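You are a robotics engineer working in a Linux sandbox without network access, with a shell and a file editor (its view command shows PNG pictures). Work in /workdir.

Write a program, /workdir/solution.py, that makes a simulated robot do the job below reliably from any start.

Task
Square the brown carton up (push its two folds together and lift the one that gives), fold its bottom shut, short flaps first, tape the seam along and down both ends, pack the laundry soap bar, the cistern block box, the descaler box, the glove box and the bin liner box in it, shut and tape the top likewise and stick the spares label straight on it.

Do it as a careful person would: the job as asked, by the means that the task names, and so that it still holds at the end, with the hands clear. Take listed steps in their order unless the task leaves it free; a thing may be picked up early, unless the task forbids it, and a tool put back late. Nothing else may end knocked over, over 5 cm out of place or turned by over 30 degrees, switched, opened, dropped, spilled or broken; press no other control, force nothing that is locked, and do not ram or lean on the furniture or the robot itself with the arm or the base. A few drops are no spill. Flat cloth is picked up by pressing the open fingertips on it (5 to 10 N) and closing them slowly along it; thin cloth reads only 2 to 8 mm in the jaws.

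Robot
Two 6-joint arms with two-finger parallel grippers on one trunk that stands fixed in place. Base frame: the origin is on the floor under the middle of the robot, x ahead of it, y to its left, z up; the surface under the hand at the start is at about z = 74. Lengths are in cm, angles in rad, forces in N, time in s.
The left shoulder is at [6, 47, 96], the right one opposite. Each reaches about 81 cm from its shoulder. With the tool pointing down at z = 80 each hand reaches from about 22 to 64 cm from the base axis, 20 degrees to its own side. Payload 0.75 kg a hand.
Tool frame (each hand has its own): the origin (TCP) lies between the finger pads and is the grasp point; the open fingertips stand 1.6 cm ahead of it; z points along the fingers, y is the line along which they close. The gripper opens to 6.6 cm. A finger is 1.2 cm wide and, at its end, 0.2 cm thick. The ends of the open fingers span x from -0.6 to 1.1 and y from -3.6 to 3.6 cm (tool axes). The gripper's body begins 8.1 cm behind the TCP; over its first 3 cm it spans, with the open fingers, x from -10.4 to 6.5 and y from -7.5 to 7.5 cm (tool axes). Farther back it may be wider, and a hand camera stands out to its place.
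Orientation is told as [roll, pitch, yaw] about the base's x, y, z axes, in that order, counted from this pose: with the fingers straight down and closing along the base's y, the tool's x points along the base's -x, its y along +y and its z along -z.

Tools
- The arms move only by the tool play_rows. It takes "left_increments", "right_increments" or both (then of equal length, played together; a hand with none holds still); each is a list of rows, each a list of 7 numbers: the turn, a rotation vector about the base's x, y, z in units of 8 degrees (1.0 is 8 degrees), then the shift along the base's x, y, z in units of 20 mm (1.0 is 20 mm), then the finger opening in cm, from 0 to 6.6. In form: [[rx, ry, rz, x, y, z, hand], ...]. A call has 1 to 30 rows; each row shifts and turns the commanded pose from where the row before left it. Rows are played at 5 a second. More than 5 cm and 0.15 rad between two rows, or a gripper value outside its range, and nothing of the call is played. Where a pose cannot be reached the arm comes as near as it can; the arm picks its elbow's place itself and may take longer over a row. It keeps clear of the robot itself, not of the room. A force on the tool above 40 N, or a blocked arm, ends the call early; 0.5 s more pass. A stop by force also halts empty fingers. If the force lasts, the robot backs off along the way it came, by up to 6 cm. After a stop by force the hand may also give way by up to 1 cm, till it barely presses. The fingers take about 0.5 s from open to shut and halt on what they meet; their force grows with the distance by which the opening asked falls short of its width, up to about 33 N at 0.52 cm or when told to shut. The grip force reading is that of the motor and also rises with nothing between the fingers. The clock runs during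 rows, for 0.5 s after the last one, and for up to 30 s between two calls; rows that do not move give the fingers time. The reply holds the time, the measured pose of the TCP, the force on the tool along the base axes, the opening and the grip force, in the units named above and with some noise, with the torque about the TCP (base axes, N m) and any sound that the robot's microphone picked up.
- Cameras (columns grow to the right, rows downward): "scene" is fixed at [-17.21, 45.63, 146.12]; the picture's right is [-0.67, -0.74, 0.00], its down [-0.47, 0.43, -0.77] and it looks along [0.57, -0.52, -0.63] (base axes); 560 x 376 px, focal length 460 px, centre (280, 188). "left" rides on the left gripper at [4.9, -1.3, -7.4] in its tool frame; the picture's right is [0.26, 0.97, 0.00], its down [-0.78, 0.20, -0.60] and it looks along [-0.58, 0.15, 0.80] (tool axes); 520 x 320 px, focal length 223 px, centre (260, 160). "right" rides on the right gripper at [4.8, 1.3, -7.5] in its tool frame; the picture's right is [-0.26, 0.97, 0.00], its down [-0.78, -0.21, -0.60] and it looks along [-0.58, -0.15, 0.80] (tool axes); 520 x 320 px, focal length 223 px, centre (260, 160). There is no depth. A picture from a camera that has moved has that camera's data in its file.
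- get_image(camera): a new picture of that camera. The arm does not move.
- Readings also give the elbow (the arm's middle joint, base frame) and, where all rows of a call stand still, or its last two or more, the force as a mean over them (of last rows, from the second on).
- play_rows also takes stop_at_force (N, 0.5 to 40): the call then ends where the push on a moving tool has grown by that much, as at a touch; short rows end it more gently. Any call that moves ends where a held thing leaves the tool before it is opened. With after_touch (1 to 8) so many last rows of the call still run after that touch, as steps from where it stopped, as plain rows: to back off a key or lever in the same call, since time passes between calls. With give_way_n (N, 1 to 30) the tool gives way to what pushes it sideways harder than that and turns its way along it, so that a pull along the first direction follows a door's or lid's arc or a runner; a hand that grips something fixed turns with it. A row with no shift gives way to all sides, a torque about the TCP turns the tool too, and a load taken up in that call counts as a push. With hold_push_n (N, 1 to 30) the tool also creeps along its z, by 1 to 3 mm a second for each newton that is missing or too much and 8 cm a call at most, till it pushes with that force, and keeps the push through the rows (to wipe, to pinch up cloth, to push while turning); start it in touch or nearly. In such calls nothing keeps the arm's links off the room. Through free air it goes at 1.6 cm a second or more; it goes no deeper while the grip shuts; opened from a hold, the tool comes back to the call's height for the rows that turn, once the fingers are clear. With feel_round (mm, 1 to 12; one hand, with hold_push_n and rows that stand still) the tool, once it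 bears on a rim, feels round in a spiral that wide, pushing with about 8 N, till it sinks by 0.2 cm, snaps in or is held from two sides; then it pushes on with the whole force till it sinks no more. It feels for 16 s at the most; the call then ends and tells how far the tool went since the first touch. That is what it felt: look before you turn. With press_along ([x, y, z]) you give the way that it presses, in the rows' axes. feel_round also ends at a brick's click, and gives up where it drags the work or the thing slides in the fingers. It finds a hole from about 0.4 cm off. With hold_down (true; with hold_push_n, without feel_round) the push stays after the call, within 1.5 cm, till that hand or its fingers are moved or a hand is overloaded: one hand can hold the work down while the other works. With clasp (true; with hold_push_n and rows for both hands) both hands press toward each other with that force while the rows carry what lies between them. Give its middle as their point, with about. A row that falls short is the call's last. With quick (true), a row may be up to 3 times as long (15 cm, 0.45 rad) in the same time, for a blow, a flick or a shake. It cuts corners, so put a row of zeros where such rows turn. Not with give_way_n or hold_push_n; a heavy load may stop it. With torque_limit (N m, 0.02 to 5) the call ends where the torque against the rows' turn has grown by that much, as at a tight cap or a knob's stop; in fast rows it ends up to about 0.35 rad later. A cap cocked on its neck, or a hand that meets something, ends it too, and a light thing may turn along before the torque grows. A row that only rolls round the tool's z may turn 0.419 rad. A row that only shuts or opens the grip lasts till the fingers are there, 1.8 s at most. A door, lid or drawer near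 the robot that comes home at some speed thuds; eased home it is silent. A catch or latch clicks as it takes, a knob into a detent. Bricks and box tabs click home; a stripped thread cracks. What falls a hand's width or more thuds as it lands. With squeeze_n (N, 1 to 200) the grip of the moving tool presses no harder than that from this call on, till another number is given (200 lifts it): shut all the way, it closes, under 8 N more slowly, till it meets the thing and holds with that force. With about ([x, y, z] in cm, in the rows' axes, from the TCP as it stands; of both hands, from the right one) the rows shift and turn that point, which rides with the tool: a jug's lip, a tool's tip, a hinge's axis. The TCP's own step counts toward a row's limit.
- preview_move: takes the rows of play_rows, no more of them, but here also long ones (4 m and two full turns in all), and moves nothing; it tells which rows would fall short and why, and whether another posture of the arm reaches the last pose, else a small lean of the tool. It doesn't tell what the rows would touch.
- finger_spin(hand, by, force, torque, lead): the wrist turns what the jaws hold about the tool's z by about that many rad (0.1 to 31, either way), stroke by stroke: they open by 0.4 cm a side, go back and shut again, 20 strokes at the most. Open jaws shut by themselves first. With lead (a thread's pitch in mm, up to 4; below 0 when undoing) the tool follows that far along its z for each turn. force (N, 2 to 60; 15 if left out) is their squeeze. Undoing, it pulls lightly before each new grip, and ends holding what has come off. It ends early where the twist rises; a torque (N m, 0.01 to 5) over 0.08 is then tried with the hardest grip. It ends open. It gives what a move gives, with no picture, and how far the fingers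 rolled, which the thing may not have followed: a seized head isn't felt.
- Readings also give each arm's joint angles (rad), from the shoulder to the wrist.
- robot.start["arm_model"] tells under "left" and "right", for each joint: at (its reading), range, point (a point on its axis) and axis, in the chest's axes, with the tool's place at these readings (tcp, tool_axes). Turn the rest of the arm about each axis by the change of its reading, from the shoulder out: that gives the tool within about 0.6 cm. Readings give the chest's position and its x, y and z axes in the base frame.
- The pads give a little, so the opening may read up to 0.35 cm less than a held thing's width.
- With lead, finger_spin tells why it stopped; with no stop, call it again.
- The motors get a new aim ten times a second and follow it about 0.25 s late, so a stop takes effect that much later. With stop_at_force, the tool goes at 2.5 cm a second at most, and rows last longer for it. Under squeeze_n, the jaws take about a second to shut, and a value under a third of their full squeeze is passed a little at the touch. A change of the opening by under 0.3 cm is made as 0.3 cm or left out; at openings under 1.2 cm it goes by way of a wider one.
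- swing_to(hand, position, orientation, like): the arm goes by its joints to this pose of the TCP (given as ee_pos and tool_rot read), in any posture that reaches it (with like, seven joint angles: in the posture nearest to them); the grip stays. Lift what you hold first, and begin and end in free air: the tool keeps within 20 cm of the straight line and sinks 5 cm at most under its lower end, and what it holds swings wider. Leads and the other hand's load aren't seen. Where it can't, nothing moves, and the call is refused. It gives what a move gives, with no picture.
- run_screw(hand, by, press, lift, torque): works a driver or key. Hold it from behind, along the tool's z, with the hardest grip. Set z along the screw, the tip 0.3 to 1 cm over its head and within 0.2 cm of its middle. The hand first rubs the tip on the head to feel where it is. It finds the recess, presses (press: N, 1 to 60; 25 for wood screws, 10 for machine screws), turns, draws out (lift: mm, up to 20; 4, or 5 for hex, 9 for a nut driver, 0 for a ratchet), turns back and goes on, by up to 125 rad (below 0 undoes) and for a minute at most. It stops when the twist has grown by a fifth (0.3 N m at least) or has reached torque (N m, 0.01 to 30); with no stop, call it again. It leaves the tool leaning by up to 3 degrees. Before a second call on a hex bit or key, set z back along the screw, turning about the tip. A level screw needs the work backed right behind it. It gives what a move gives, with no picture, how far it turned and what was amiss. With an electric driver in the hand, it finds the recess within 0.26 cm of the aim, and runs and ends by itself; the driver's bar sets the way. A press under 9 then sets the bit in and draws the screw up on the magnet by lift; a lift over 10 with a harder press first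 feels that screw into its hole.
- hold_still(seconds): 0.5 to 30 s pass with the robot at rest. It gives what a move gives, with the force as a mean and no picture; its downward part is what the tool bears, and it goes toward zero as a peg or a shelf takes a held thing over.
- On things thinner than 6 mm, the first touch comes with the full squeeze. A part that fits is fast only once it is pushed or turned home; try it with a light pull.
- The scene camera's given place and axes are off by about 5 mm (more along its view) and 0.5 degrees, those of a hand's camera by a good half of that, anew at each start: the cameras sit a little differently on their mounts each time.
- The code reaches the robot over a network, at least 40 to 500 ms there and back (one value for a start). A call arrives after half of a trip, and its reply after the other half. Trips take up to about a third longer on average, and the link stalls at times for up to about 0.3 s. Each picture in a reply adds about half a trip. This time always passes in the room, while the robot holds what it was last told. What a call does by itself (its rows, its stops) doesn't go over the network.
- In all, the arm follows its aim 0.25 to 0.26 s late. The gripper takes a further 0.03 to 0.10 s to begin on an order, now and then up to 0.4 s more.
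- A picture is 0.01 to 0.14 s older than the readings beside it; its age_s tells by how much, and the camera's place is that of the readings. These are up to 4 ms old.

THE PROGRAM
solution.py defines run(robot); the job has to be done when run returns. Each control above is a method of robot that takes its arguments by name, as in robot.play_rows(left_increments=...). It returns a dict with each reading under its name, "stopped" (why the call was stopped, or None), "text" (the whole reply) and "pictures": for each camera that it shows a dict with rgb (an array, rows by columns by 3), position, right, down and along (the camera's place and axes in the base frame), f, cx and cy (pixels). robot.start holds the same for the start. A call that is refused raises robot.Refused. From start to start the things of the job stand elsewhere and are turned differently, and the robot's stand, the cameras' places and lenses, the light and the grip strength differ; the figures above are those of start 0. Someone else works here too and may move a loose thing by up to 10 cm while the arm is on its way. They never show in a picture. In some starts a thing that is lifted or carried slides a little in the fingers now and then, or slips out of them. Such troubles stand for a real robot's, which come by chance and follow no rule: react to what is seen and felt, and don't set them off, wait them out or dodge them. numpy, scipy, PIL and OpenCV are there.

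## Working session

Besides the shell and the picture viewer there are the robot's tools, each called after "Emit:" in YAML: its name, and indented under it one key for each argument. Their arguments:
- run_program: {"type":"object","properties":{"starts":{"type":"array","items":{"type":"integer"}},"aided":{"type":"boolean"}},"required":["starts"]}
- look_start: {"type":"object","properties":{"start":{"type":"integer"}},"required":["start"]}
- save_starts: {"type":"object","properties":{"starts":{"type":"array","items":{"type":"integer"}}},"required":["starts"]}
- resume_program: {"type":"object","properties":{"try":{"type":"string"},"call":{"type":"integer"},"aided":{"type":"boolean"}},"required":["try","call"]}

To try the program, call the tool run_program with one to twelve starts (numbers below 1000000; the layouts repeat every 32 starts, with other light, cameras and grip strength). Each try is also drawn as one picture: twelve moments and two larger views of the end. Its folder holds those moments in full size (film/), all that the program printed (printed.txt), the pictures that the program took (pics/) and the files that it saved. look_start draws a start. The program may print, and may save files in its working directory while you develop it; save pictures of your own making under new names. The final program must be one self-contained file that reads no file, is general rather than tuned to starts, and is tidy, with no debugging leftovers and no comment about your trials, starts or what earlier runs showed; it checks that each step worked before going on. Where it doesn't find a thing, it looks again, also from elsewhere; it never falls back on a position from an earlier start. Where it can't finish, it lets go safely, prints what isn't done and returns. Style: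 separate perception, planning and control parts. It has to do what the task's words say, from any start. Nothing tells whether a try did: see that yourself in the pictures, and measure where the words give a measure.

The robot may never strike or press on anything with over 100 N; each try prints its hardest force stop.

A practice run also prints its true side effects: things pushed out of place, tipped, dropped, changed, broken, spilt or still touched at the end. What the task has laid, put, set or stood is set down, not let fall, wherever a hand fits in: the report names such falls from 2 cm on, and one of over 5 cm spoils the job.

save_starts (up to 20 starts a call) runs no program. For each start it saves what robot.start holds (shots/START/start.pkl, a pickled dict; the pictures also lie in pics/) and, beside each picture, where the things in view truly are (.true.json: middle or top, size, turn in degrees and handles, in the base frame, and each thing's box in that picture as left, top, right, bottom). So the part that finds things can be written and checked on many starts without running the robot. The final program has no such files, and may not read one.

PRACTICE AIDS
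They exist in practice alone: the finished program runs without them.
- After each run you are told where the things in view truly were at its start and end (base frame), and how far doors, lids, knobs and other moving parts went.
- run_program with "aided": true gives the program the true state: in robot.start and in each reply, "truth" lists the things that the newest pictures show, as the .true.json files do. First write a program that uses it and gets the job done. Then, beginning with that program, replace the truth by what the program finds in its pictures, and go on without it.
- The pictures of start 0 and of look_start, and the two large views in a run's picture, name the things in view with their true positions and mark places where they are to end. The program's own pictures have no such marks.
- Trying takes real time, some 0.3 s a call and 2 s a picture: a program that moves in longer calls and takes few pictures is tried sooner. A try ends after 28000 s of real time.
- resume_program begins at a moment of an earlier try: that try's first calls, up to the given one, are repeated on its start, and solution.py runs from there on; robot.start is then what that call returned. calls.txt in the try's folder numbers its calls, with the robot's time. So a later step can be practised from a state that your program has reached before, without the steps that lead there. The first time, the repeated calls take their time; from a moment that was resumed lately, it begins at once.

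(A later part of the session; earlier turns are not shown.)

```bash
cd /workdir; cat src/b_things.py src/c_travel.py
```

```text
# ======================================================================
# Perception: things, found by laying their coloured shapes over the pictures
# ======================================================================

TABLE = 74.0
PLATFORM = span((-30, -65, 76.8), (17.7, 65, 83))
CARD, RED, TEAL = Colour(34, 11, 0.2), Colour(2, 12, 0.25), Colour(190, 14, 0.09)
COLOURED, BLACK = Colour(0, 180, 0.13), Colour(0, -1, 0)

Item = namedtuple("Item", "size hand colour")
ITEMS = {"laundry soap bar": Item((9.5, 5.2, 3.4), "left", Colour(54, 11, 0.33)),
         "cistern block box": Item((9.8, 5.0, 3.0), "left", Colour(220, 16, 0.22)),
         "descaler box": Item((8.2, 4.4, 3.6), "left", Colour(145, 25, 0.17)),
         "glove box": Item((10.5, 5.0, 3.8), "right", Colour(332, 18, 0.15)),
         "bin liner box": Item((11.0, 4.4, 4.0), "right", Colour(268, 22, 0.15))}
FLAT, CARTON, GUN, LABEL, FEEDER, LEAFLET = "flat carton", "carton", "tape gun", "label", "label feeder", "leaflet"
HALF_LENGTH, HALF_WIDTH, WALL, FLAP = 12.2, 8.7, 10.6, 8.3
FLAT_SIZE = vec(40.7, 27.7, 1.0)
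LABEL_LENGTH, LABEL_WIDTH, FEEDER_HEIGHT = 11.4, 7.6, 7.5


def corners(low, high):
    return np.array(list(product(*zip(low, high))), float)


def grid(frame, xs, ys):
    return frame.out(np.stack(np.meshgrid(xs, ys, [0.0], indexing="ij"), -1)[:, :, 0])


def table_colour(views):
    """What the grey table looks like to one camera."""
    points = grid(upright(0, 0, TABLE, 0), np.arange(24, 56), np.arange(-64, 56))
    seen = np.vstack([view.sample(view.rgb, points).reshape(-1, 3) for view in views])
    seen = seen[seen.min(1) > 0]
    return np.median(seen[seen[:, 2] >= 0.8 * np.percentile(seen[:, 2], 92)], axis=0)


class Fit:
    """A shape laid over some views. shape(eye, *values) gives, by colour, the convex outlines seen from the eye."""

    def __init__(self, shape, views, values):
        self.shape, self.views, self.values = shape, views, vec(*values)
        self.pixels = np.concatenate([view.covered(*part) for view in views for part in shape(view.p, *values).items()])
        self.score = self.pixels.sum()

    @property
    def support(self):
        """The share of the shape's visible pixels that have its colour; low if hardly any are visible."""
        return np.count_nonzero(self.pixels > 0.2) / (np.count_nonzero(np.abs(self.pixels) > 0.2) + 60)

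    def refined(self, steps, fineness=0.05):
        steps = vec(*steps)
        found = optimize.minimize(lambda u: -Fit(self.shape, self.views, self.values + u * steps).score, 0 * steps,
                                  method="Nelder-Mead", options={"initial_simplex": np.eye(len(steps) + 1, len(steps)),
                                                                 "xatol": fineness, "fatol": np.inf})
        return Fit(self.shape, self.views, self.values + found.x * steps)


def best_fit(shape, views, guesses, steps, keep=4):
    def score(fit):
        return fit.score
    rough = sorted((Fit(shape, views, guess) for guess in guesses), key=score)[-keep:]
    return max((fit.refined(steps, 0.15) for fit in rough), key=score).refined(-0.5 * vec(*steps))


def steepness(view, points):
    return (view.p - points)[..., 2] / np.linalg.norm(view.p - points, axis=-1)


def survey_map(views, colour, height):
    """A grid at some height over the table, and each view's vote for a colour at its points."""
    points = grid(upright(0, 0, TABLE + height, 0), np.arange(12, 84, 0.5), np.arange(-84, 72, 0.5))
    return points, np.array([view.sample(view.evidence(colour), points) * steepness(view, points) ** 3 for view in views])


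def patch(views, colour, height, width):
    """Where the views agree on a patch of some colour and width at some height over the table."""
    points, votes = survey_map(views, colour, height)
    share = np.maximum(votes, 0).sum(0) / (np.abs(votes).sum(0) + 1)
    middle, around = (ndimage.gaussian_filter(share, size * width, mode="constant") for size in (0.6, 2.4))
    return points.reshape(-1, 3)[np.argmax(middle - 2 * around)]


def from_above(views, place):
    """The views that look down on a place most steeply."""
    least = 0.7 * max(steepness(view, place) for view in views)
    return [view for view in views if steepness(view, place) > least]


def item_shape(item, eye, frame, saturation=0.08):
    """A small box is coloured but for a band along its top and one of its ends. Glare may make it pale."""
    half, colour = vec(*item.size) / 2, item.colour._replace(saturation=saturation)
    faces = [(Z, (-1, -0.45, 1), (1, 1, 1)), (X, (1, -1, -1), (1, 1, 1)),
             (Y, (-1, 1, -1), (1, 1, 1)), (-Y, (-1, -1, -1), (1, -1, 1))]
    return {colour: [frame.out(half * corners(low, high)) for normal, low, high in faces if frame.into(eye) / half @ normal > 1]}


def find_item(name, views):
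    def lying(x, y, yaw):
        return Block((x, y, TABLE + item.size[2] / 2), rot(Z, yaw), item.size)
    item = ITEMS[name]
    place = patch(views, item.colour, item.size[2], 5)
    guesses = [(*upright(*place, yaw).out(-0.5 * Y)[:2], yaw) for yaw in range(0, 360, 30)]
    fit = best_fit(lambda eye, *values: item_shape(item, eye, lying(*values)), from_above(views, place), guesses, (1, 1, 8), 8)
    vivid = Fit(lambda eye: item_shape(item, eye, lying(*fit.values), item.colour.saturation), fit.views, ())
    return lying(*fit.values) if fit.support > 0.45 and vivid.support > 0.2 else None


def area_inside(carton, colour, view):
    """How many square cm of a colour a view shows in the open carton."""
    points = grid(carton, np.arange(-HALF_LENGTH, HALF_LENGTH, 0.5), np.arange(-HALF_WIDTH, HALF_WIDTH, 0.5)) - 1.5 * Z
    return np.count_nonzero(view.sample(view.evidence(colour), points) > 0.2) / 4


def find_flat(views):
    """The flat carton's frame on the table. Its x points from the fold with the short wall on top to the other one."""
    outline = corners(FLAT_SIZE * (-0.5, -0.5, 0), FLAT_SIZE * (0.5, 0.5, 0.9))
    place = patch(views, CARD, 1, 25)
    views, guesses = from_above(views, place), [(*place[:2], yaw) for yaw in range(0, 180, 15)]
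    fit = best_fit(lambda eye, x, y, yaw: {CARD: [upright(x, y, TABLE, yaw).out(outline)]}, views, guesses, (1, 1, 3), 2)
    x, y, yaw = fit.values

    def slits(frame):
        """How much darker than its surroundings the card is where the slits between the flaps would be."""
        points = grid(frame, np.arange(-6.5, -0.4, 0.1), np.r_[-12:-6, 7:13]) + 1.3 * Z
        lines = np.hstack([view.sample(view.hsv[..., 2], points)[:, view.sample(view.evidence(CARD), points[::60]).min(0) > 0]
                           for view in views])
        return np.sum(1 - lines.min(0) / np.median(lines, axis=0)) / (lines.shape[1] + 1)
    return max((upright(x, y, TABLE, yaw + turn) for turn in (0, 180)), key=slits) if fit.support > 0.85 else None


# The gun's frame: origin where the handle begins, x toward the roller, y toward the roll, z up as it lies.
GUN_HEIGHT, HUB = 2.9, vec(5.7, 2.7, 2.5)
CIRCLE = np.array([(cosd(a), sind(a), 0) for a in range(0, 360, 20)])
HANDLE = corners((-13.1, -1.05, -1.2), (-0.1, 1.05, 1.2))


def gun_shape(eye, gun):
    """The red handle and hub. From below, a grey plate hides all but the end of the one and the edge of the other."""
    handle, hub = HANDLE, HUB + 3.6 * CIRCLE
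    if gun.into(eye)[2] < 0:
        handle, hub = np.minimum(handle, (-5, 9, 9)), hub[hub[:, 1] > 3.5] * (1, 1, -1)
    return {RED: [gun.out(handle), gun.out(hub)]}


def find_gun(views):
    """The gun on the table, whichever side is up."""
    def fitted(lie, reddest, support):
        def lying(x, y, yaw):
            return Frame((x, y, TABLE + GUN_HEIGHT), rot(Z, yaw) @ lie)
        guesses = [(*lying(*place[:2], yaw).out(-part)[:2], yaw) for yaw in range(0, 360, 8) for part in reddest]
        fit = best_fit(lambda eye, *values: gun_shape(eye, lying(*values)), from_above(views, place), guesses, (0.8, 0.8, 4))
        return lying(*fit.values) if fit.support > support else None
    place = patch(views, RED, GUN_HEIGHT + HUB[2], 7)
    return fitted(np.eye(3), [HUB], 0.75) or fitted(rot(Y, -4) @ rot(X, 180), [HUB, HUB + 2 * Y, -5 * X, -8 * X], 0.6)


def label_shape(label, ground):
    """The teal band at the end of the label to which its x points, and a margin of what the label lies on."""
    end, side = LABEL_LENGTH / 2, LABEL_WIDTH / 2
    parts = {TEAL: [((end - 2.3, -side, 0), (end, side, 0))],
             ground: [((-2, way * side, 0), (end, way * (side + 1.6), 0)) for way in (1, -1)]
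             + [((end, -side, 0), (end + 2, side, 0))]}
    return {colour: [label.out(corners(*ends)) for ends in outlines] for colour, outlines in parts.items()}


def band_shape(eye, label):
    return {TEAL: label_shape(label, BLACK)[TEAL]}


def find_label(views, height=FEEDER_HEIGHT, ground=BLACK):
    def lying(x, y, yaw):
        return upright(*vec(x, y, TABLE + height) - rot(Z, yaw) @ X * (LABEL_LENGTH / 2 - 1.15), yaw)
    place = patch(views, TEAL, height, 3)
    views, guesses = from_above(views, place), [(*place[:2], yaw) for yaw in range(-72, 73, 12)]
    label = lying(*best_fit(lambda eye, *values: label_shape(lying(*values), ground), views, guesses, (0.8, 0.8, 4)).values)
    return label if Fit(lambda eye: band_shape(eye, label), views, ()).support > 0.3 else None


SHAPES = {GUN: gun_shape, LABEL: lambda eye, label: label_shape(label, BLACK),
          **{name: partial(item_shape, item) for name, item in ITEMS.items()}}


def find_near(shape, frame, views):
    """Where exactly a thing lies, if it still lies about at a frame."""
    fit = best_fit(lambda eye, *values: shape(eye, frame.moved(*values)), views, [(0, 0, 0)], (0.8, 0.8, 4))
    found = frame.moved(*fit.values)
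    return found if fit.support > 0.5 and alike(frame, found, 1.3, 7) else None


def slid(held, swivel, x=0.0, z=0.0, roll=0.0):
    """A frame in the tool's frame after it has moved between the pads. To roll, it has to prise them apart."""
    R = rot(Z, roll) @ rot(Y, swivel)
    return Frame(vec(x, 0, z) + Z - R @ Z, R).frame(held)


def find_held(shape, tool, held, views, support, steps=(4, 0.5, 0.5)):
    """Where a thing lies in the tool's frame that lay at `held` in it."""
    guesses = [(angle, 0, 0, 0)[:len(steps)] for angle in (-30, -15, 0, 15, 30)]
    fit = best_fit(lambda eye, *values: shape(eye, tool.frame(slid(held, *values))), views, guesses, steps, 2)
    return slid(held, *fit.refined(steps).values) if fit.support > support else None


def find_leaflet(spots):
    """The leaning sheet on which most of the spots beyond the things lie, as a thick block."""
    spots = spots[span((50, -70, TABLE + 3), (98, 40, TABLE + 30)).distance(spots) < 0]

    def on_sheet(R):
        depths = spots @ R[:, 0]
        counts, edges = np.histogram(depths, np.arange(-60, 120, 0.5))
        return spots[np.abs(depths - edges[np.convolve(counts, (1, 1)).argmax()]) < 0.5] @ R
    R = max((rot(Z, yaw) @ rot(Y, lean) for yaw in range(-40, 41) for lean in range(20, 41, 2)), key=lambda R: len(on_sheet(R)))
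    if len(on_sheet(R)) < 40:
        return None
    low, high = np.percentile(on_sheet(R), (1.5, 98.5), axis=0) + ((0, -7, -6), (10, 3, 1))
    return Block(R @ (low + high) / 2, R, high - low)


def find_table(views):
    """The outline of the grey table top."""
    points, votes = survey_map(views, COLOURED, 0)
    parts = ndimage.label(ndimage.binary_opening(votes.sum(0) < -0.4 * np.abs(votes).sum(0) - 0.05, iterations=3))[0]
    top = (parts == np.bincount(parts[parts > 0]).argmax()) | (np.abs(points[..., :2] - (40, 0)) < (19, 40)).all(-1)
    return cv2.convexHull(np.float32(points[top][:, :2]))


class Carton(Frame):
    """The erected carton: the middle of its walls, with x along the long ones and z toward the flaps to be worked on.

    `flaps` are the angles by which the near, far, right and left one are folded in;
    `skirt` is how far open flaps stand out at the other end.
    """

    def __init__(self, p, R, skirt, flaps=(0, 0, 0, 0), shear=0.0):
        super().__init__(p, R)
        self.skirt, self.flaps, self.shear = skirt, vec(*flaps), shear
        self.rim, self.across = Frame(self.out(WALL / 2 * Z), R), rot(Z, shear) @ Y

    def outlines(self):
        along, across = (HALF_LENGTH + 0.15) * X, (HALF_WIDTH + 0.15) * self.across
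        parts = [corners((-1, -1, -WALL - self.skirt), (1, 1, 0.2)) @ (along, across, Z)]
        for middle, half, angle in zip((-along, along, -across, across), (across, across, along, along), self.flaps):
            flap = (FLAP + 0.2) * (Z * cosd(angle) - unit(middle) * sind(angle))
            parts.append(corners((1, -0.97, 0), (1, 0.97, 1)) @ (middle, half, flap))
        return [self.rim.out(part) for part in parts]

    @property
    def bulk(self):
        points = self.into(np.vstack(self.outlines()))
        return self.block(span(points.min(0), points.max(0)))


def fit_carton(guess, views):
    def at(x, y, yaw, shear, *flaps):
        return Carton(guess.p + (x, y, 0), rot(Z, yaw) @ guess.R, guess.skirt, (*guess.flaps[:2], *flaps), shear)

    def shape(eye, *values):
        return {CARD: at(*values).outlines()}
    guesses = [(x, y, 0, guess.shear, *guess.flaps[2:]) for x, y in product((-8, 0, 8), repeat=2)]
    fit = best_fit(shape, views, guesses, (2, 2, 5, 5, 3, 3), 2).refined((0.5, 0.5, 2, 3, 6, 6))
    return fit, at(*fit.values[:4], *np.minimum(fit.values[4:], 90))


def find_carton(guesses, views):
    """The carton, standing on the same side as the one of some guesses that fits best."""
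    fit, carton = max((fit_carton(guess, views) for guess in guesses), key=lambda found: found[0].score)
    return carton if fit.support > 0.8 else None


class World:
    """What is known of the table: its outline, and a frame for each thing that stands on it."""

    BULK = {GUN: [span((-13.3, -1.1, -1.2), (0, 1.1, 1.2)), span((0, -2.7, -2.9), (11.1, 8.1, 2.9)),
                  span((11, -4.5, -2.9), (17.4, 0, 2.9))],
            FEEDER: [span((-3.4, -6, -FEEDER_HEIGHT), (8.4, 6, 0))],
            LABEL: [span((-LABEL_LENGTH / 2, -LABEL_WIDTH / 2, -0.3), (0, LABEL_WIDTH / 2, 0.1))],
            FLAT: [span(FLAT_SIZE * (-0.5, -0.5, 0), FLAT_SIZE * (0.5, 0.5, 1.3))]}

    def __init__(self):
        self.outline = None
        self.things = {"unseen things": span((15, -80, 60), (90, 80, 84)), "unseen leaflet": span((60, -55, 60), (90, 12, 102))}

    def bulk(self, name, frame=None):
        frame = frame or self.things[name]
        if name in self.BULK:
            return [frame.block(part) for part in self.BULK[name]]
        return [frame.bulk if name == CARTON else frame]

    def obstacles(self, ignore=()):
        return [PLATFORM] + [block for name in self.things if name not in ignore for block in self.bulk(name)]

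    def on_table(self, points, margin):
        return all(cv2.pointPolygonTest(self.outline, (x, y), True) > margin for x, y, _ in points)


# ======================================================================
# Planning: free moves
# ======================================================================

def body_balls(hand, q, grip, load=None):
    """Centres and radii of balls that cover an arm, its gripper and its load."""
    p, R, points, _ = forward(hand, q)
    local = gripper_points(grip) if load is None else np.vstack([gripper_points(grip), load])
    links = np.vstack([np.linspace(points[0], points[2], 7)[4:], np.linspace(points[2], points[3], 8)[1:]])
    return np.vstack([local @ R.T + p, links]), np.r_[np.zeros(len(local)), np.full(len(links), 4.5)]


class Room:
    """What one arm has to keep clear of."""

    def __init__(self, hand, blocks, other_arm, grip, load):
        self.hand, self.grip, self.load = hand, grip, load
        self.blocks = [Block(shoulder(hand) - 6 * Z, np.eye(3), (16, 16, 20)), *blocks]
        self.other_arm = other_arm

    def clearance(self, q):
        centres, radii = body_balls(self.hand, q, self.grip, self.load)
        gaps = [centres[:, 2] - TABLE] + [b.distance(centres) for b in self.blocks]
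        if self.other_arm is not None:
            gaps.append((cdist(centres, self.other_arm[0]) - self.other_arm[1]).min(1) - 2.0)
        return (np.min(gaps, axis=0) - radii).min()

    def is_free(self, a, b, margin):
        """Whether the straight way in joint space keeps the margin, or what its ends have of it."""
        n = int(np.abs((b - a) * (60, 60, 45, 25, 25, 20)).sum() / 4) + 2
        first, last = (min(margin, self.clearance(q) - 0.3) for q in (a, b))
        order = sorted(range(1, n), key=lambda k: (k % 4, abs(k - n / 2)))
        return all(self.clearance(a + (b - a) * k / n) >= min(margin, first + 0.2 * (k - 1), last + 0.2 * (n - 1 - k))
                   for k in order)

    def route(self, start, goal, margin=2.5):
        """Joint-space waypoints from start to goal, or None."""
        if self.is_free(start, goal, margin):
            return [start, goal]
        stops = []
        for q in (start, goal):
            p, R = forward(self.hand, q)[:2]
            inward = unit((shoulder(self.hand) - p) * (1, 1, 0))
            for by in (6 * Z, -7 * R[:, 2], 10 * Z + 6 * inward, 18 * Z + 12 * inward, 8 * Z + 15 * SIDE[self.hand]):
                stops += postures(self.hand, Pose(p + by, R, 0))
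        rng = np.random.default_rng(0)
        for spread in np.linspace(0.15, 0.7, 60):
            q = start + (goal - start) * rng.uniform() + rng.normal(0, spread, 6) - vec(0, 0.3, 0, 0, 0, 0)
            stops.append(np.clip(q, JOINT_LOW + 0.25, JOINT_HIGH - 0.1))
        nodes = [start, goal] + [q for q in stops if abs(q[4]) > 0.3 and self.clearance(q) > margin + 0.5]
        cost = cdist(*[np.array(nodes) * (2, 2, 1.5, 0.7, 1, 0.5)] * 2) + 0.3
        checked = {(0, 1)}
        cost[0, 1] = np.inf
        for _ in range(300):
            before = csgraph.dijkstra(cost, indices=0, return_predecessors=True)[1]
            if before[1] < 0:
                return None
            chain = [1]
            while chain[0] != 0:
                chain.insert(0, before[chain[0]])
            for a, b in zip(chain, chain[1:]):
                if (a, b) not in checked and not self.is_free(nodes[a], nodes[b], margin):
                    cost[a, b] = np.inf
                    break
                checked.add((a, b))
            else:
                return [nodes[k] for k in chain]
        return None


def joint_steps(hand, a, b):
    """An eased run of joint angles from a (left out) to b, each step fit for a row."""
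    n = 2
    while True:
        run = [a + (b - a) * (1 - np.cos(np.pi * k / n)) / 2 for k in range(n + 1)]
        poses = [forward(hand, q)[:2] for q in run]
        if np.abs(np.diff(run, axis=0)).max() < 0.2 and all(
                np.linalg.norm(u[0] - v[0]) < 3.2 and np.trace(u[1] @ v[1].T) > 1 + 2 * np.cos(0.12)
                for u, v in zip(poses, poses[1:])):
            return run[1:]
        n += 1 + n // 6


class Way:
    """Paths of the hands and the points that their load passes: how freely the arms follow them, and what is in the way."""

    def __init__(self, paths, load=(), ignore=()):
        self.freedom, self.ignore = min(ease(hand, path) for hand, path in paths), ignore
        hands = np.array([gripper_points(pose.grip) @ pose.R.T + pose.p for _, path in paths for pose in path])
        self.headroom = hands[:, 2 * len(FINGER):, 2].min() - TABLE + 0.3
        self.points = np.vstack([*hands, *load])

    def gap(self, blocks):
        return min(block.distance(self.points).min() for block in blocks)

    def blocked_by(self, world):
        return [name for name in ITEMS if name in world.things and name not in self.ignore and self.gap(world.bulk(name)) < 1]

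    def cost(self, world):
        if self.freedom < 0.03:
            return np.inf
        room = min(self.headroom, self.gap(world.obstacles([*ITEMS, *self.ignore])))
        return 0.5 * len(self.blocked_by(world)) + 10 * max(0, 0.15 - self.freedom) + 4 * max(0, 1.3 - room) ** 2


def carried(block, path):
    """The points that a block passes when it rides with the tool from a path's first pose on."""
    held = Frame(*path[0][:2]).into(block.surface())
    return [Frame(*pose[:2]).out(held) for pose in path]


def easiest(world, options, way_of):
    """The option whose way costs least, that way and its cost. Options come in the order of preference."""
    best = None
    for option in options:
        way = way_of(option)
        cost = way.cost(world)
        if best is None or cost < best[2] - 0.05:
            best = option, way, cost
        if cost < 0.05:
            break
    return best
```

```bash
cd /workdir; cat src/e_control.py src/d_site.py
```

```text
# ======================================================================
# Control
# ======================================================================

class Arm:
    """One arm: where it is meant to be, where it is read to be, and what it was told.

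    The joints trail their aim by their friction and sag under their weight, so the
    aim is put ahead of the wanted pose by as much.
    """

    def __init__(self, hand, reading, calibration):
        self.hand, self.calibration = hand, calibration
        self.bear()
        self.slack, self.push = np.zeros(6), np.zeros(3)
        self.read(reading)
        self.grip = self.opening if reading[hand + "_grip_force"] < 3 else 0.0
        self.restart()
        self.aim = self.aim_for(self.q)

    def bear(self, load=None, weight=0.0, contact=np.zeros(3)):
        """Note what the hand holds: its points and the one that it pushes with, in the tool's frame, and its weight."""
        self.load, self.weight, self.contact = load, weight, contact

    def read(self, reading):
        self.opening, self.force = reading[self.hand + "_opening"], vec(*reading[self.hand + "_contact_force"])
        R = Rotation.from_euler("xyz", reading[self.hand + "_tool_rot"]).as_matrix() @ DOWN
        self.read_pose = Frame(reading[self.hand + "_ee_pos"], R)
        self.q_read = np.delete(reading[self.hand + "_joint angles"], 2)
        self.at = self.calibration.on_arm(self.hand, self.q_read, self.read_pose)

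    @property
    def want(self):
        return Pose(*forward(self.hand, self.q)[:2], self.grip, self.push)

    @property
    def give(self):
        """How far something holds the tool off its wanted place."""
        return self.at.p - self.want.p

    @property
    def lowest_tip(self):
        return min(self.at.out([(0, side * self.opening / 2, TIP) for side in (1, -1)]), key=lambda p: p[2])

    def aim_for(self, q):
        p, R, points, axes = forward(self.hand, q)
        sag = GRAVITY_SAG * np.cross(axes, p - points)[:, 2]
        torque = np.cross(axes, p + R @ self.contact - points) @ self.push
        if self.weight:
            torque += np.cross(axes, p + R @ self.load.mean(0) - points)[:, 2] * self.weight
        ahead = FRICTION_LAG * self.slack + sag + torque / STIFFNESS
        p, R = forward(self.hand, q + ahead - self.calibration.offset[self.hand])[:2]
        return Frame(p - self.calibration.foot[self.hand], R)

    def row_to(self, q, grip, push=np.zeros(3)):
        self.push = push
        self.slack = np.clip(self.slack + (q - self.q) / np.radians(0.1), -1, 1)
        aim = self.aim_for(q)
        turn, shift = to_rotvec(aim.R @ self.aim.R.T), aim.p - self.aim.p
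        part = 1 / max(1, np.linalg.norm(turn) / 0.148, np.linalg.norm(shift) / 4.9)
        self.aim = Frame(self.aim.p + part * shift, from_rotvec(part * turn) @ self.aim.R)
        self.q, self.grip = q, float(np.clip(grip, 0, OPEN))
        return [*(np.degrees(part * turn) / 8).tolist(), *(part * shift / 2).tolist(), self.grip]

    def learn_offset(self):
        """In free air, what is left of the error is an error in the recorded aim."""
        twist = to_rotvec(self.at.R @ self.want.R.T)
        gain = 1.0 if np.linalg.norm(self.give) > 0.4 else 0.6
        self.aim = Frame(self.aim.p + gain * self.give, from_rotvec(gain * twist) @ self.aim.R)

    def learn_height(self):
        self.aim = Frame(self.aim.p + 0.8 * self.give * Z, self.aim.R)

    def restart(self):
        """Take the place where the arm has stopped as the wanted one."""
        q = self.q_read + self.calibration.offset[self.hand]
        self.q, self.aim = (track(self.hand, [self.at], q) or [q])[0], self.read_pose


class Body:
    """Both arms, moved along paths of poses."""

    def __init__(self, robot, world):
        self.robot, self.world, self.calibration = robot, world, Calibration()
        self.arm = {hand: Arm(hand, robot.start, self.calibration) for hand in HANDS}
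        self.reply, self.heard = robot.start, ""

    def adopt(self, calibration):
        self.calibration = calibration
        for arm in self.arm.values():
            arm.calibration, aim = calibration, arm.aim
            arm.read(self.reply)
            arm.restart()
            arm.aim = aim

    def picture(self, camera):
        picture = self.robot.get_image(camera=camera)["pictures"][camera]
        return self.calibration.correct(View(camera, picture, self.arm[camera].q_read if camera in HANDS else None))

    def take(self, reply):
        self.reply = reply
        self.heard += str(reply.get("heard") or "")
        for arm in self.arm.values():
            arm.read(reply)

    def play(self, runs, free=False, **options):
        """Play runs of (joint angles, grip) by hand; True if all of it was played."""
        length = max(len(run) for run in runs.values())
        calls = int(np.ceil(length / 30))
        for part in np.array_split(np.arange(length), calls):
            rows = {hand + "_increments": [self.arm[hand].row_to(*run[min(k, len(run) - 1)]) for k in part]
                    for hand, run in runs.items()}
            self.take(self.robot.play_rows(**rows, **options))
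            if self.reply["stopped"] or "out of reach" in self.reply["text"]:
                for hand in HANDS if self.reply["stopped"] else runs:
                    self.arm[hand].restart()
                return False
        for hand in runs:
            if free:
                self.arm[hand].learn_offset()
            elif "hold_push_n" in options:
                self.arm[hand].restart()
        return True

    def follow(self, paths, **options):
        """Follow a path of poses with each named hand, at the same time."""
        runs, lead_in = {}, {hand: line(self.arm[hand].want, path[0]) for hand, path in paths.items()}
        longest = max(map(len, lead_in.values()))
        for hand, path in paths.items():
            path = lead_in[hand] + lead_in[hand][-1:] * (longest - len(lead_in[hand])) + path[1:]
            joints = track(hand, path, self.arm[hand].q)
            if joints is None:
                raise Failure(f"the {hand} arm cannot follow its path")
            runs[hand] = [(q, pose.grip, pose.push) for q, pose in zip(joints, path)]
        played = self.play(runs, **options)
        if not played and "stop_at_force" not in options:
            raise Setback(f"a move ended early ({self.reply['stopped'] or 'out of reach'})")
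        return played

    def move(self, hand, pose, step=1.5, **options):
        return self.follow({hand: line(self.arm[hand].want, pose, step)}, **options)

    def nudge(self, hand, by, step=1.5, **options):
        return self.move(hand, shifted(self.arm[hand].want, by), step, **options)

    def grip(self, hand, opening, **options):
        self.play({hand: [(self.arm[hand].q, opening, self.arm[hand].push)] * (8 if options else 3)}, **options)
        return self.arm[hand].opening

    def feel(self, hand, lowest):
        """Lower the fingertips bit by bit until they touch; gives their height."""
        arm, free = self.arm[hand], self.arm[hand].force[2]
        while arm.force[2] < free + 7 and arm.lowest_tip[2] - arm.give[2] > lowest:
            self.nudge(hand, -0.2 * Z)
        return arm.lowest_tip[2]

    def feel_table(self, hand):
        """A fingertip that rests on the table tells the arm's own height best."""
        error = TABLE - self.feel(hand, TABLE - 1.2)
        if abs(error) > 0.6:
            raise Setback(f"the {hand} hand does not feel the table")
        self.calibration.foot[hand] += error * Z
        self.arm[hand].read(self.reply)

    def wait(self, seconds):
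        self.take(self.robot.hold_still(seconds=seconds))

    def room(self, hand, grip, ignore):
        other = self.arm[OTHER[hand]]
        balls = body_balls(other.hand, other.q, other.grip, other.load)
        return Room(hand, self.world.obstacles(ignore), balls, grip, self.arm[hand].load)

    def swing(self, hand, q):
        arm = self.arm[hand]
        aim = arm.aim_for(q)
        try:
            self.take(self.robot.swing_to(hand=hand, position=aim.p.tolist(), like=np.insert(q, 2, 0).tolist(),
                                          orientation=Rotation.from_matrix(aim.R @ DOWN).as_euler("xyz").tolist()))
        except self.robot.Refused:
            return False
        if self.reply["stopped"]:
            arm.restart()
            raise Setback(f"a swing ended early ({self.reply['stopped']})")
        arm.q, arm.aim = q, aim
        return True

    def drive(self, hand, stops, grip):
        """Go through joint-space stops. Rows cannot tell how a straight wrist is to bend, so a swing takes it past."""
        run = [q for a, b in zip([self.arm[hand].q, *stops], stops) for q in joint_steps(hand, a, b)]
        while run:
            bent = [abs(q[4]) > 0.22 for q in run] + [False, True]
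            first = bent.index(False)
            past = bent.index(True, first)
            if past >= len(run):
                return self.play({hand: [(q, grip) for q in run]})
            if first and not self.play({hand: [(q, grip) for q in run[:first]]}):
                return False
            run = run[past:] if self.swing(hand, run[past]) else run[first:]
            if abs(run[0][4]) <= 0.22:
                return self.play({hand: [(q, grip) for q in run]})
        return True

    def travel(self, hand, path, ignore=()):
        """Go through free air to the beginning of a path, in a posture fit for all of it."""
        arm, grip = self.arm[hand], path[0].grip
        room = self.room(hand, grip, ignore)
        for _ in range(3):
            goals = sorted(entries(hand, path), key=lambda q: np.abs(q - arm.q).sum() + 3 * (q[4] * arm.q[4] < 0))
            route = next(filter(None, (room.route(arm.q, goal) for goal in goals if room.clearance(goal) > 0)), None)
            if route is None:
                raise Failure(f"the {hand} arm finds no way to where it has to go")
            if self.drive(hand, route[1:], grip) and np.linalg.norm(arm.give) < 3:
                arm.learn_offset()
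                if np.abs(arm.q_read - arm.q).max() < 0.5:
                    return
            if self.reply["stopped"]:
                break
            arm.restart()
        raise Setback(f"the {hand} arm is held up on its way")

    def rest(self, hand):
        self.travel(hand, [Pose(vec(30, 0, 104) + 46 * SIDE[hand], DOWN, OPEN)])

    def can_reach(self, hand, pose):
        return any(self.room(hand, pose.grip, ()).clearance(q) > 2 for q in postures(hand, pose))


class Eyes:
    """Takes the cameras to where they see a thing, and keeps the world up to date."""

    FINDERS = {FLAT: find_flat, GUN: find_gun, LABEL: find_label, **{name: partial(find_item, name) for name in ITEMS}}
    SHIFTS = (0 * X, 4 * X + 2 * Z, 5 * Z - 3 * X)

    def __init__(self, body, world):
        self.body, self.world, self.white = body, world, {}

    def view(self, camera):
        view = self.body.picture(camera)
        return view.balance(self.white[camera]) if self.white else view

    def tour(self, hand, poses, most=None):
        """Views from those of the poses that the hand can reach."""
        views = []
        for pose in poses:
            if len(views) != most and self.body.can_reach(hand, pose):
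                self.body.travel(hand, [pose])
                views.append(self.view(hand))
        return views

    def look_around(self, shift):
        views = []
        for hand in HANDS:
            self.body.rest(OTHER[hand])
            views += self.tour(hand, [shifted(pose, shift) for pose in survey_poses(hand)])
        self.body.rest("right")
        return views + [self.view("scene")]

    def survey(self):
        """Calibrate the arms and cameras on pictures from all around, and find everything in them."""
        views, missing = [], ["table"]
        for shift in self.SHIFTS:
            views += self.look_around(shift)
            try:
                calibration, spots = calibrate(views)
            except Setback:
                continue
            self.body.adopt(calibration)
            views = [calibration.correct(view) for view in views]
            self.white = {name: table_colour([view for view in views if view.name == name]) for name in (*HANDS, "scene")}
            views = [view.balance(self.white[view.name]) for view in views]
            found = {LEAFLET: find_leaflet(spots), **{name: find(views) for name, find in self.FINDERS.items()}}
            missing = [name for name in found if found[name] is None]
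            if not missing:
                self.world.things, self.world.outline = {FEEDER: found[LABEL], **found}, find_table(views)
                return
        raise Failure(f"the {missing[0]} is not to be seen")

    def glance(self, name, hand):
        """Where a thing is, if the hand's camera sees it from here about where it was."""
        return find_near(SHAPES[name], self.world.things[name], [self.view(hand)])

    def look_for(self, name, hand, poses, most=None):
        found = self.FINDERS[name](self.tour(hand, poses, most) + [self.view("scene")])
        if found and self.world.on_table([found.p], -5):
            self.world.things[name] = found
        return self.world.things[name] is found

    def find(self, name, hand):
        """Look down on a thing. If it is not where it was, search the hand's half of the table first."""
        for shift in self.SHIFTS + self.SHIFTS[:2]:
            place = self.world.things[name].p
            if not self.look_for(name, hand, overhead_poses(hand, place + shift), 2):
                self.look_for(name, hand, [shifted(pose, shift) for pose in survey_poses(hand)])
            elif np.linalg.norm(self.world.things[name].p - place) < 11:
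                return self.world.things[name]
        raise Failure(f"the {name} is not to be seen")

    def find_flat(self):
        """Which way round the flat carton lies is hard to tell from a few views, so it is taken to be as before."""
        before = self.world.things[FLAT]
        self.body.rest("left")
        found = self.find(FLAT, "right")
        self.world.things[FLAT] = upright(*found.p, before.yaw + wrap(found.yaw - before.yaw, 180))
        return self.world.things[FLAT]

    def sees_packed(self, name):
        carton = self.world.things[CARTON]
        self.body.rest("left")
        views = self.tour("right", look_in_poses(carton.rim), 1)
        return any(area_inside(carton, ITEMS[name].colour, view) > 10 for view in views)

    def watch(self, guess=None, *others, hands=HANDS):
        """Find the erected carton near where it is expected, or else standing in one of some other ways."""
        guess = self.world.things[CARTON] = guess or self.world.things[CARTON]
        views = []
        for shift in (0 * X, 6 * X - 4 * Z):
            for hand in hands[::-1]:
                views += self.tour(hand, [shifted(pose, shift) for pose in watch_poses(hand, guess.rim.p)])
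            views.append(self.view("scene"))
            if found := find_carton([guess, *others], views):
                self.world.things[CARTON] = found
                return found
        raise Failure("the carton does not stand as it should")


# ======================================================================
# Planning: what goes where on the table
# ======================================================================

FEASIBLE = 3.0


def prints(world, name, start, goal):
    """The points that a thing passes as it slides from one place to another."""
    ends = [(*start.p, start.yaw), (*goal.p, start.yaw + wrap(goal.yaw - start.yaw))]
    return [block.surface() for key in np.linspace(*ends, 12) for block in world.bulk(name, upright(*key))]


def standing_way(bed, goal):
    return max((standing_up(bed, goal, lean) for lean in (0, 15, 30)), key=lambda path: min(0.3, ease("right", path[::3])))


def squaring_room(flat, bed, skew, goal):
    """The hands' paths from the flat carton to the one that stands at the goal, and the points that it passes."""
    keys, up = sum(squaring_keys(flat, bed, skew).values(), []), standing_way(bed, goal)[::2]
    points = np.vstack([tube_points(*key) for key in keys if not key.gap])
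    return ([(hand, sweep(partial(fold_pose, hand), keys, 2, 0.15)) for hand in HANDS] + [("right", up)],
            [points[points[:, 2] > TABLE + 2.5]] + carried(lying_tube(bed).bulk, up))


def squaring_options(flat):
    """Where the opened carton may be laid to be stood up from there, and how the left hand may be skewed to open it."""
    return [(upright(x, flat.p[1] + aside, TABLE, yaw), skew)
            for yaw, aside, x, skew in product((-90, -80), (-2, -5, 1), (38, 41, 35), (0, 12, -12))]


def plan_squaring(world, goal):
    flat = world.things[FLAT]
    return easiest(world, squaring_options(flat), lambda option: Way(*squaring_room(flat, *option, goal), [FLAT]))


def plan_sliding(world, goal):
    """A place near the flat carton where it can be opened as it is turned, or else where it can be turned square."""
    flat = world.things[FLAT]

    def shifting(place):
        paths, load = squaring_room(place, *squaring_options(place)[0], goal)
        return Way(paths, load + prints(world, FLAT, flat, place), [FLAT])

    def turning(place):
        unturned = Frame(place.p, flat.R)
        return Way(sliding_paths(unturned, place).items(),
                   prints(world, FLAT, flat, unturned) + prints(world, FLAT, unturned, place), [FLAT])
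    spots = sorted(product((35, 37, 39, 41), range(-22, -3, 2), [TABLE]), key=lambda spot: np.linalg.norm(spot - flat.p))
    plan = easiest(world, [Frame(spot, flat.R) for spot in spots], shifting)
    return plan if plan[2] < FEASIBLE - 1 else easiest(world, [upright(*spot, -90) for spot in spots], turning)


def carton_place(world, x, yaw):
    """A place for the carton in the reach of both hands, to the right of the label feeder."""
    points = np.vstack([block.surface() for name in (FEEDER, LABEL) for block in world.bulk(name)])
    return upright(x, points[points[:, 0] < x + 14, 1].min(initial=5.0) - 11.5, TABLE, yaw)


def work_way(*places):
    """The room that the carton takes at its places, and the hands when they tip it over."""
    first = places[0]
    keys = sum(tipping_keys(upturned(first).rim, upright(41, first.p[1], TABLE, first.yaw)).values(), [])
    return Way([(hand, sweep(partial(clasp_pose, hand), keys, 2, 0.15)) for hand in HANDS],
               [place.block(span((-14.5, -11, 0), (14.5, 11, 2))).surface(2) for place in places])


def gun_way(gun):
    turned = gun_turned(gun, gun_turn(gun))
    up = gun_raising(turned, GUN_IN_TOOL)[::3]
    return Way([("right", up)], [turned.out(GUN_BODY)] + [Frame(*pose[:2]).out(GUN_IN_TOOL.out(GUN_BODY)) for pose in up], [GUN])


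def plan_fetching(world, gun, home):
    """Paths that hoist the gun from wherever it lies, and that lay it at its home the right side up."""
    def paths(along, turn, back):
        return gun_hoisting(gun, along, turn, back), gun_hoisting(home, along, turn + 180 * (gun.R[2, 2] < 0), 4)[::-1]

    def way(option):
        passed = [tipped(gun, pitch, option[2] * pitch / 88).out(GUN_BODY) for pitch in (40, 65, 88)]
        return Way([("right", path[::2]) for path in paths(*option)], passed, [GUN])
    return paths(*easiest(world, product((-10, -7), (0, 180), (12, 24, 0)), way)[0])


def plan_grip(world, name, item, grips):
    return easiest(world, grips, lambda grip: Way([(ITEMS[name].hand, item_reach(item, *grip))], ignore=[name, FLAT]))


def packing_grips(name):
    return [(SLOTS[name].ahead, SLOTS[name].tilt, turn) for turn in (0, 180)]


ANY_GRIP = [(ahead, tilt, turn) for tilt in (0, 15, -15, 30) for ahead in (0, 2, -2) for turn in (0, 180)]


def plan_parking(world, name, grip, reserved):
    """The nearest free spot where a small box is off the reserved ways and can be gripped for packing."""
    item, hand = world.things[name], ITEMS[name].hand
    taken = np.vstack([way.points for way in reserved] + [block.surface(1) for block in world.obstacles([name])])
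    taken = KDTree(taken[taken[:, 2] < TABLE + 6, :2])
    places = grid(upright(0, 0, item.p[2], 0), np.arange(24, 62, 2), np.arange(4, 76, 2) * SIDE[hand][1]).reshape(-1, 3)
    places = places[np.argsort(np.linalg.norm(places - item.p, axis=1))]
    for room in (3.5, 1.5):
        for place, turn in product(places[taken.query(places[:, :2])[0] > room + 2], (0, 30, -30, 60, -60, 90)):
            spot = Block(place, rot(Z, heading(place - shoulder(hand)) + turn - grip[2]), item.size)
            if (taken.query(spot.surface()[:, :2])[0].min() > room and world.on_table(spot.surface(20), 0.5)
                    and plan_grip(world, name, spot, [grip])[2] < 0.05
                    and plan_grip(world, name, spot, packing_grips(name))[2] < 0.05):
                return spot
    raise Failure(f"there is no room for the {name}")
```

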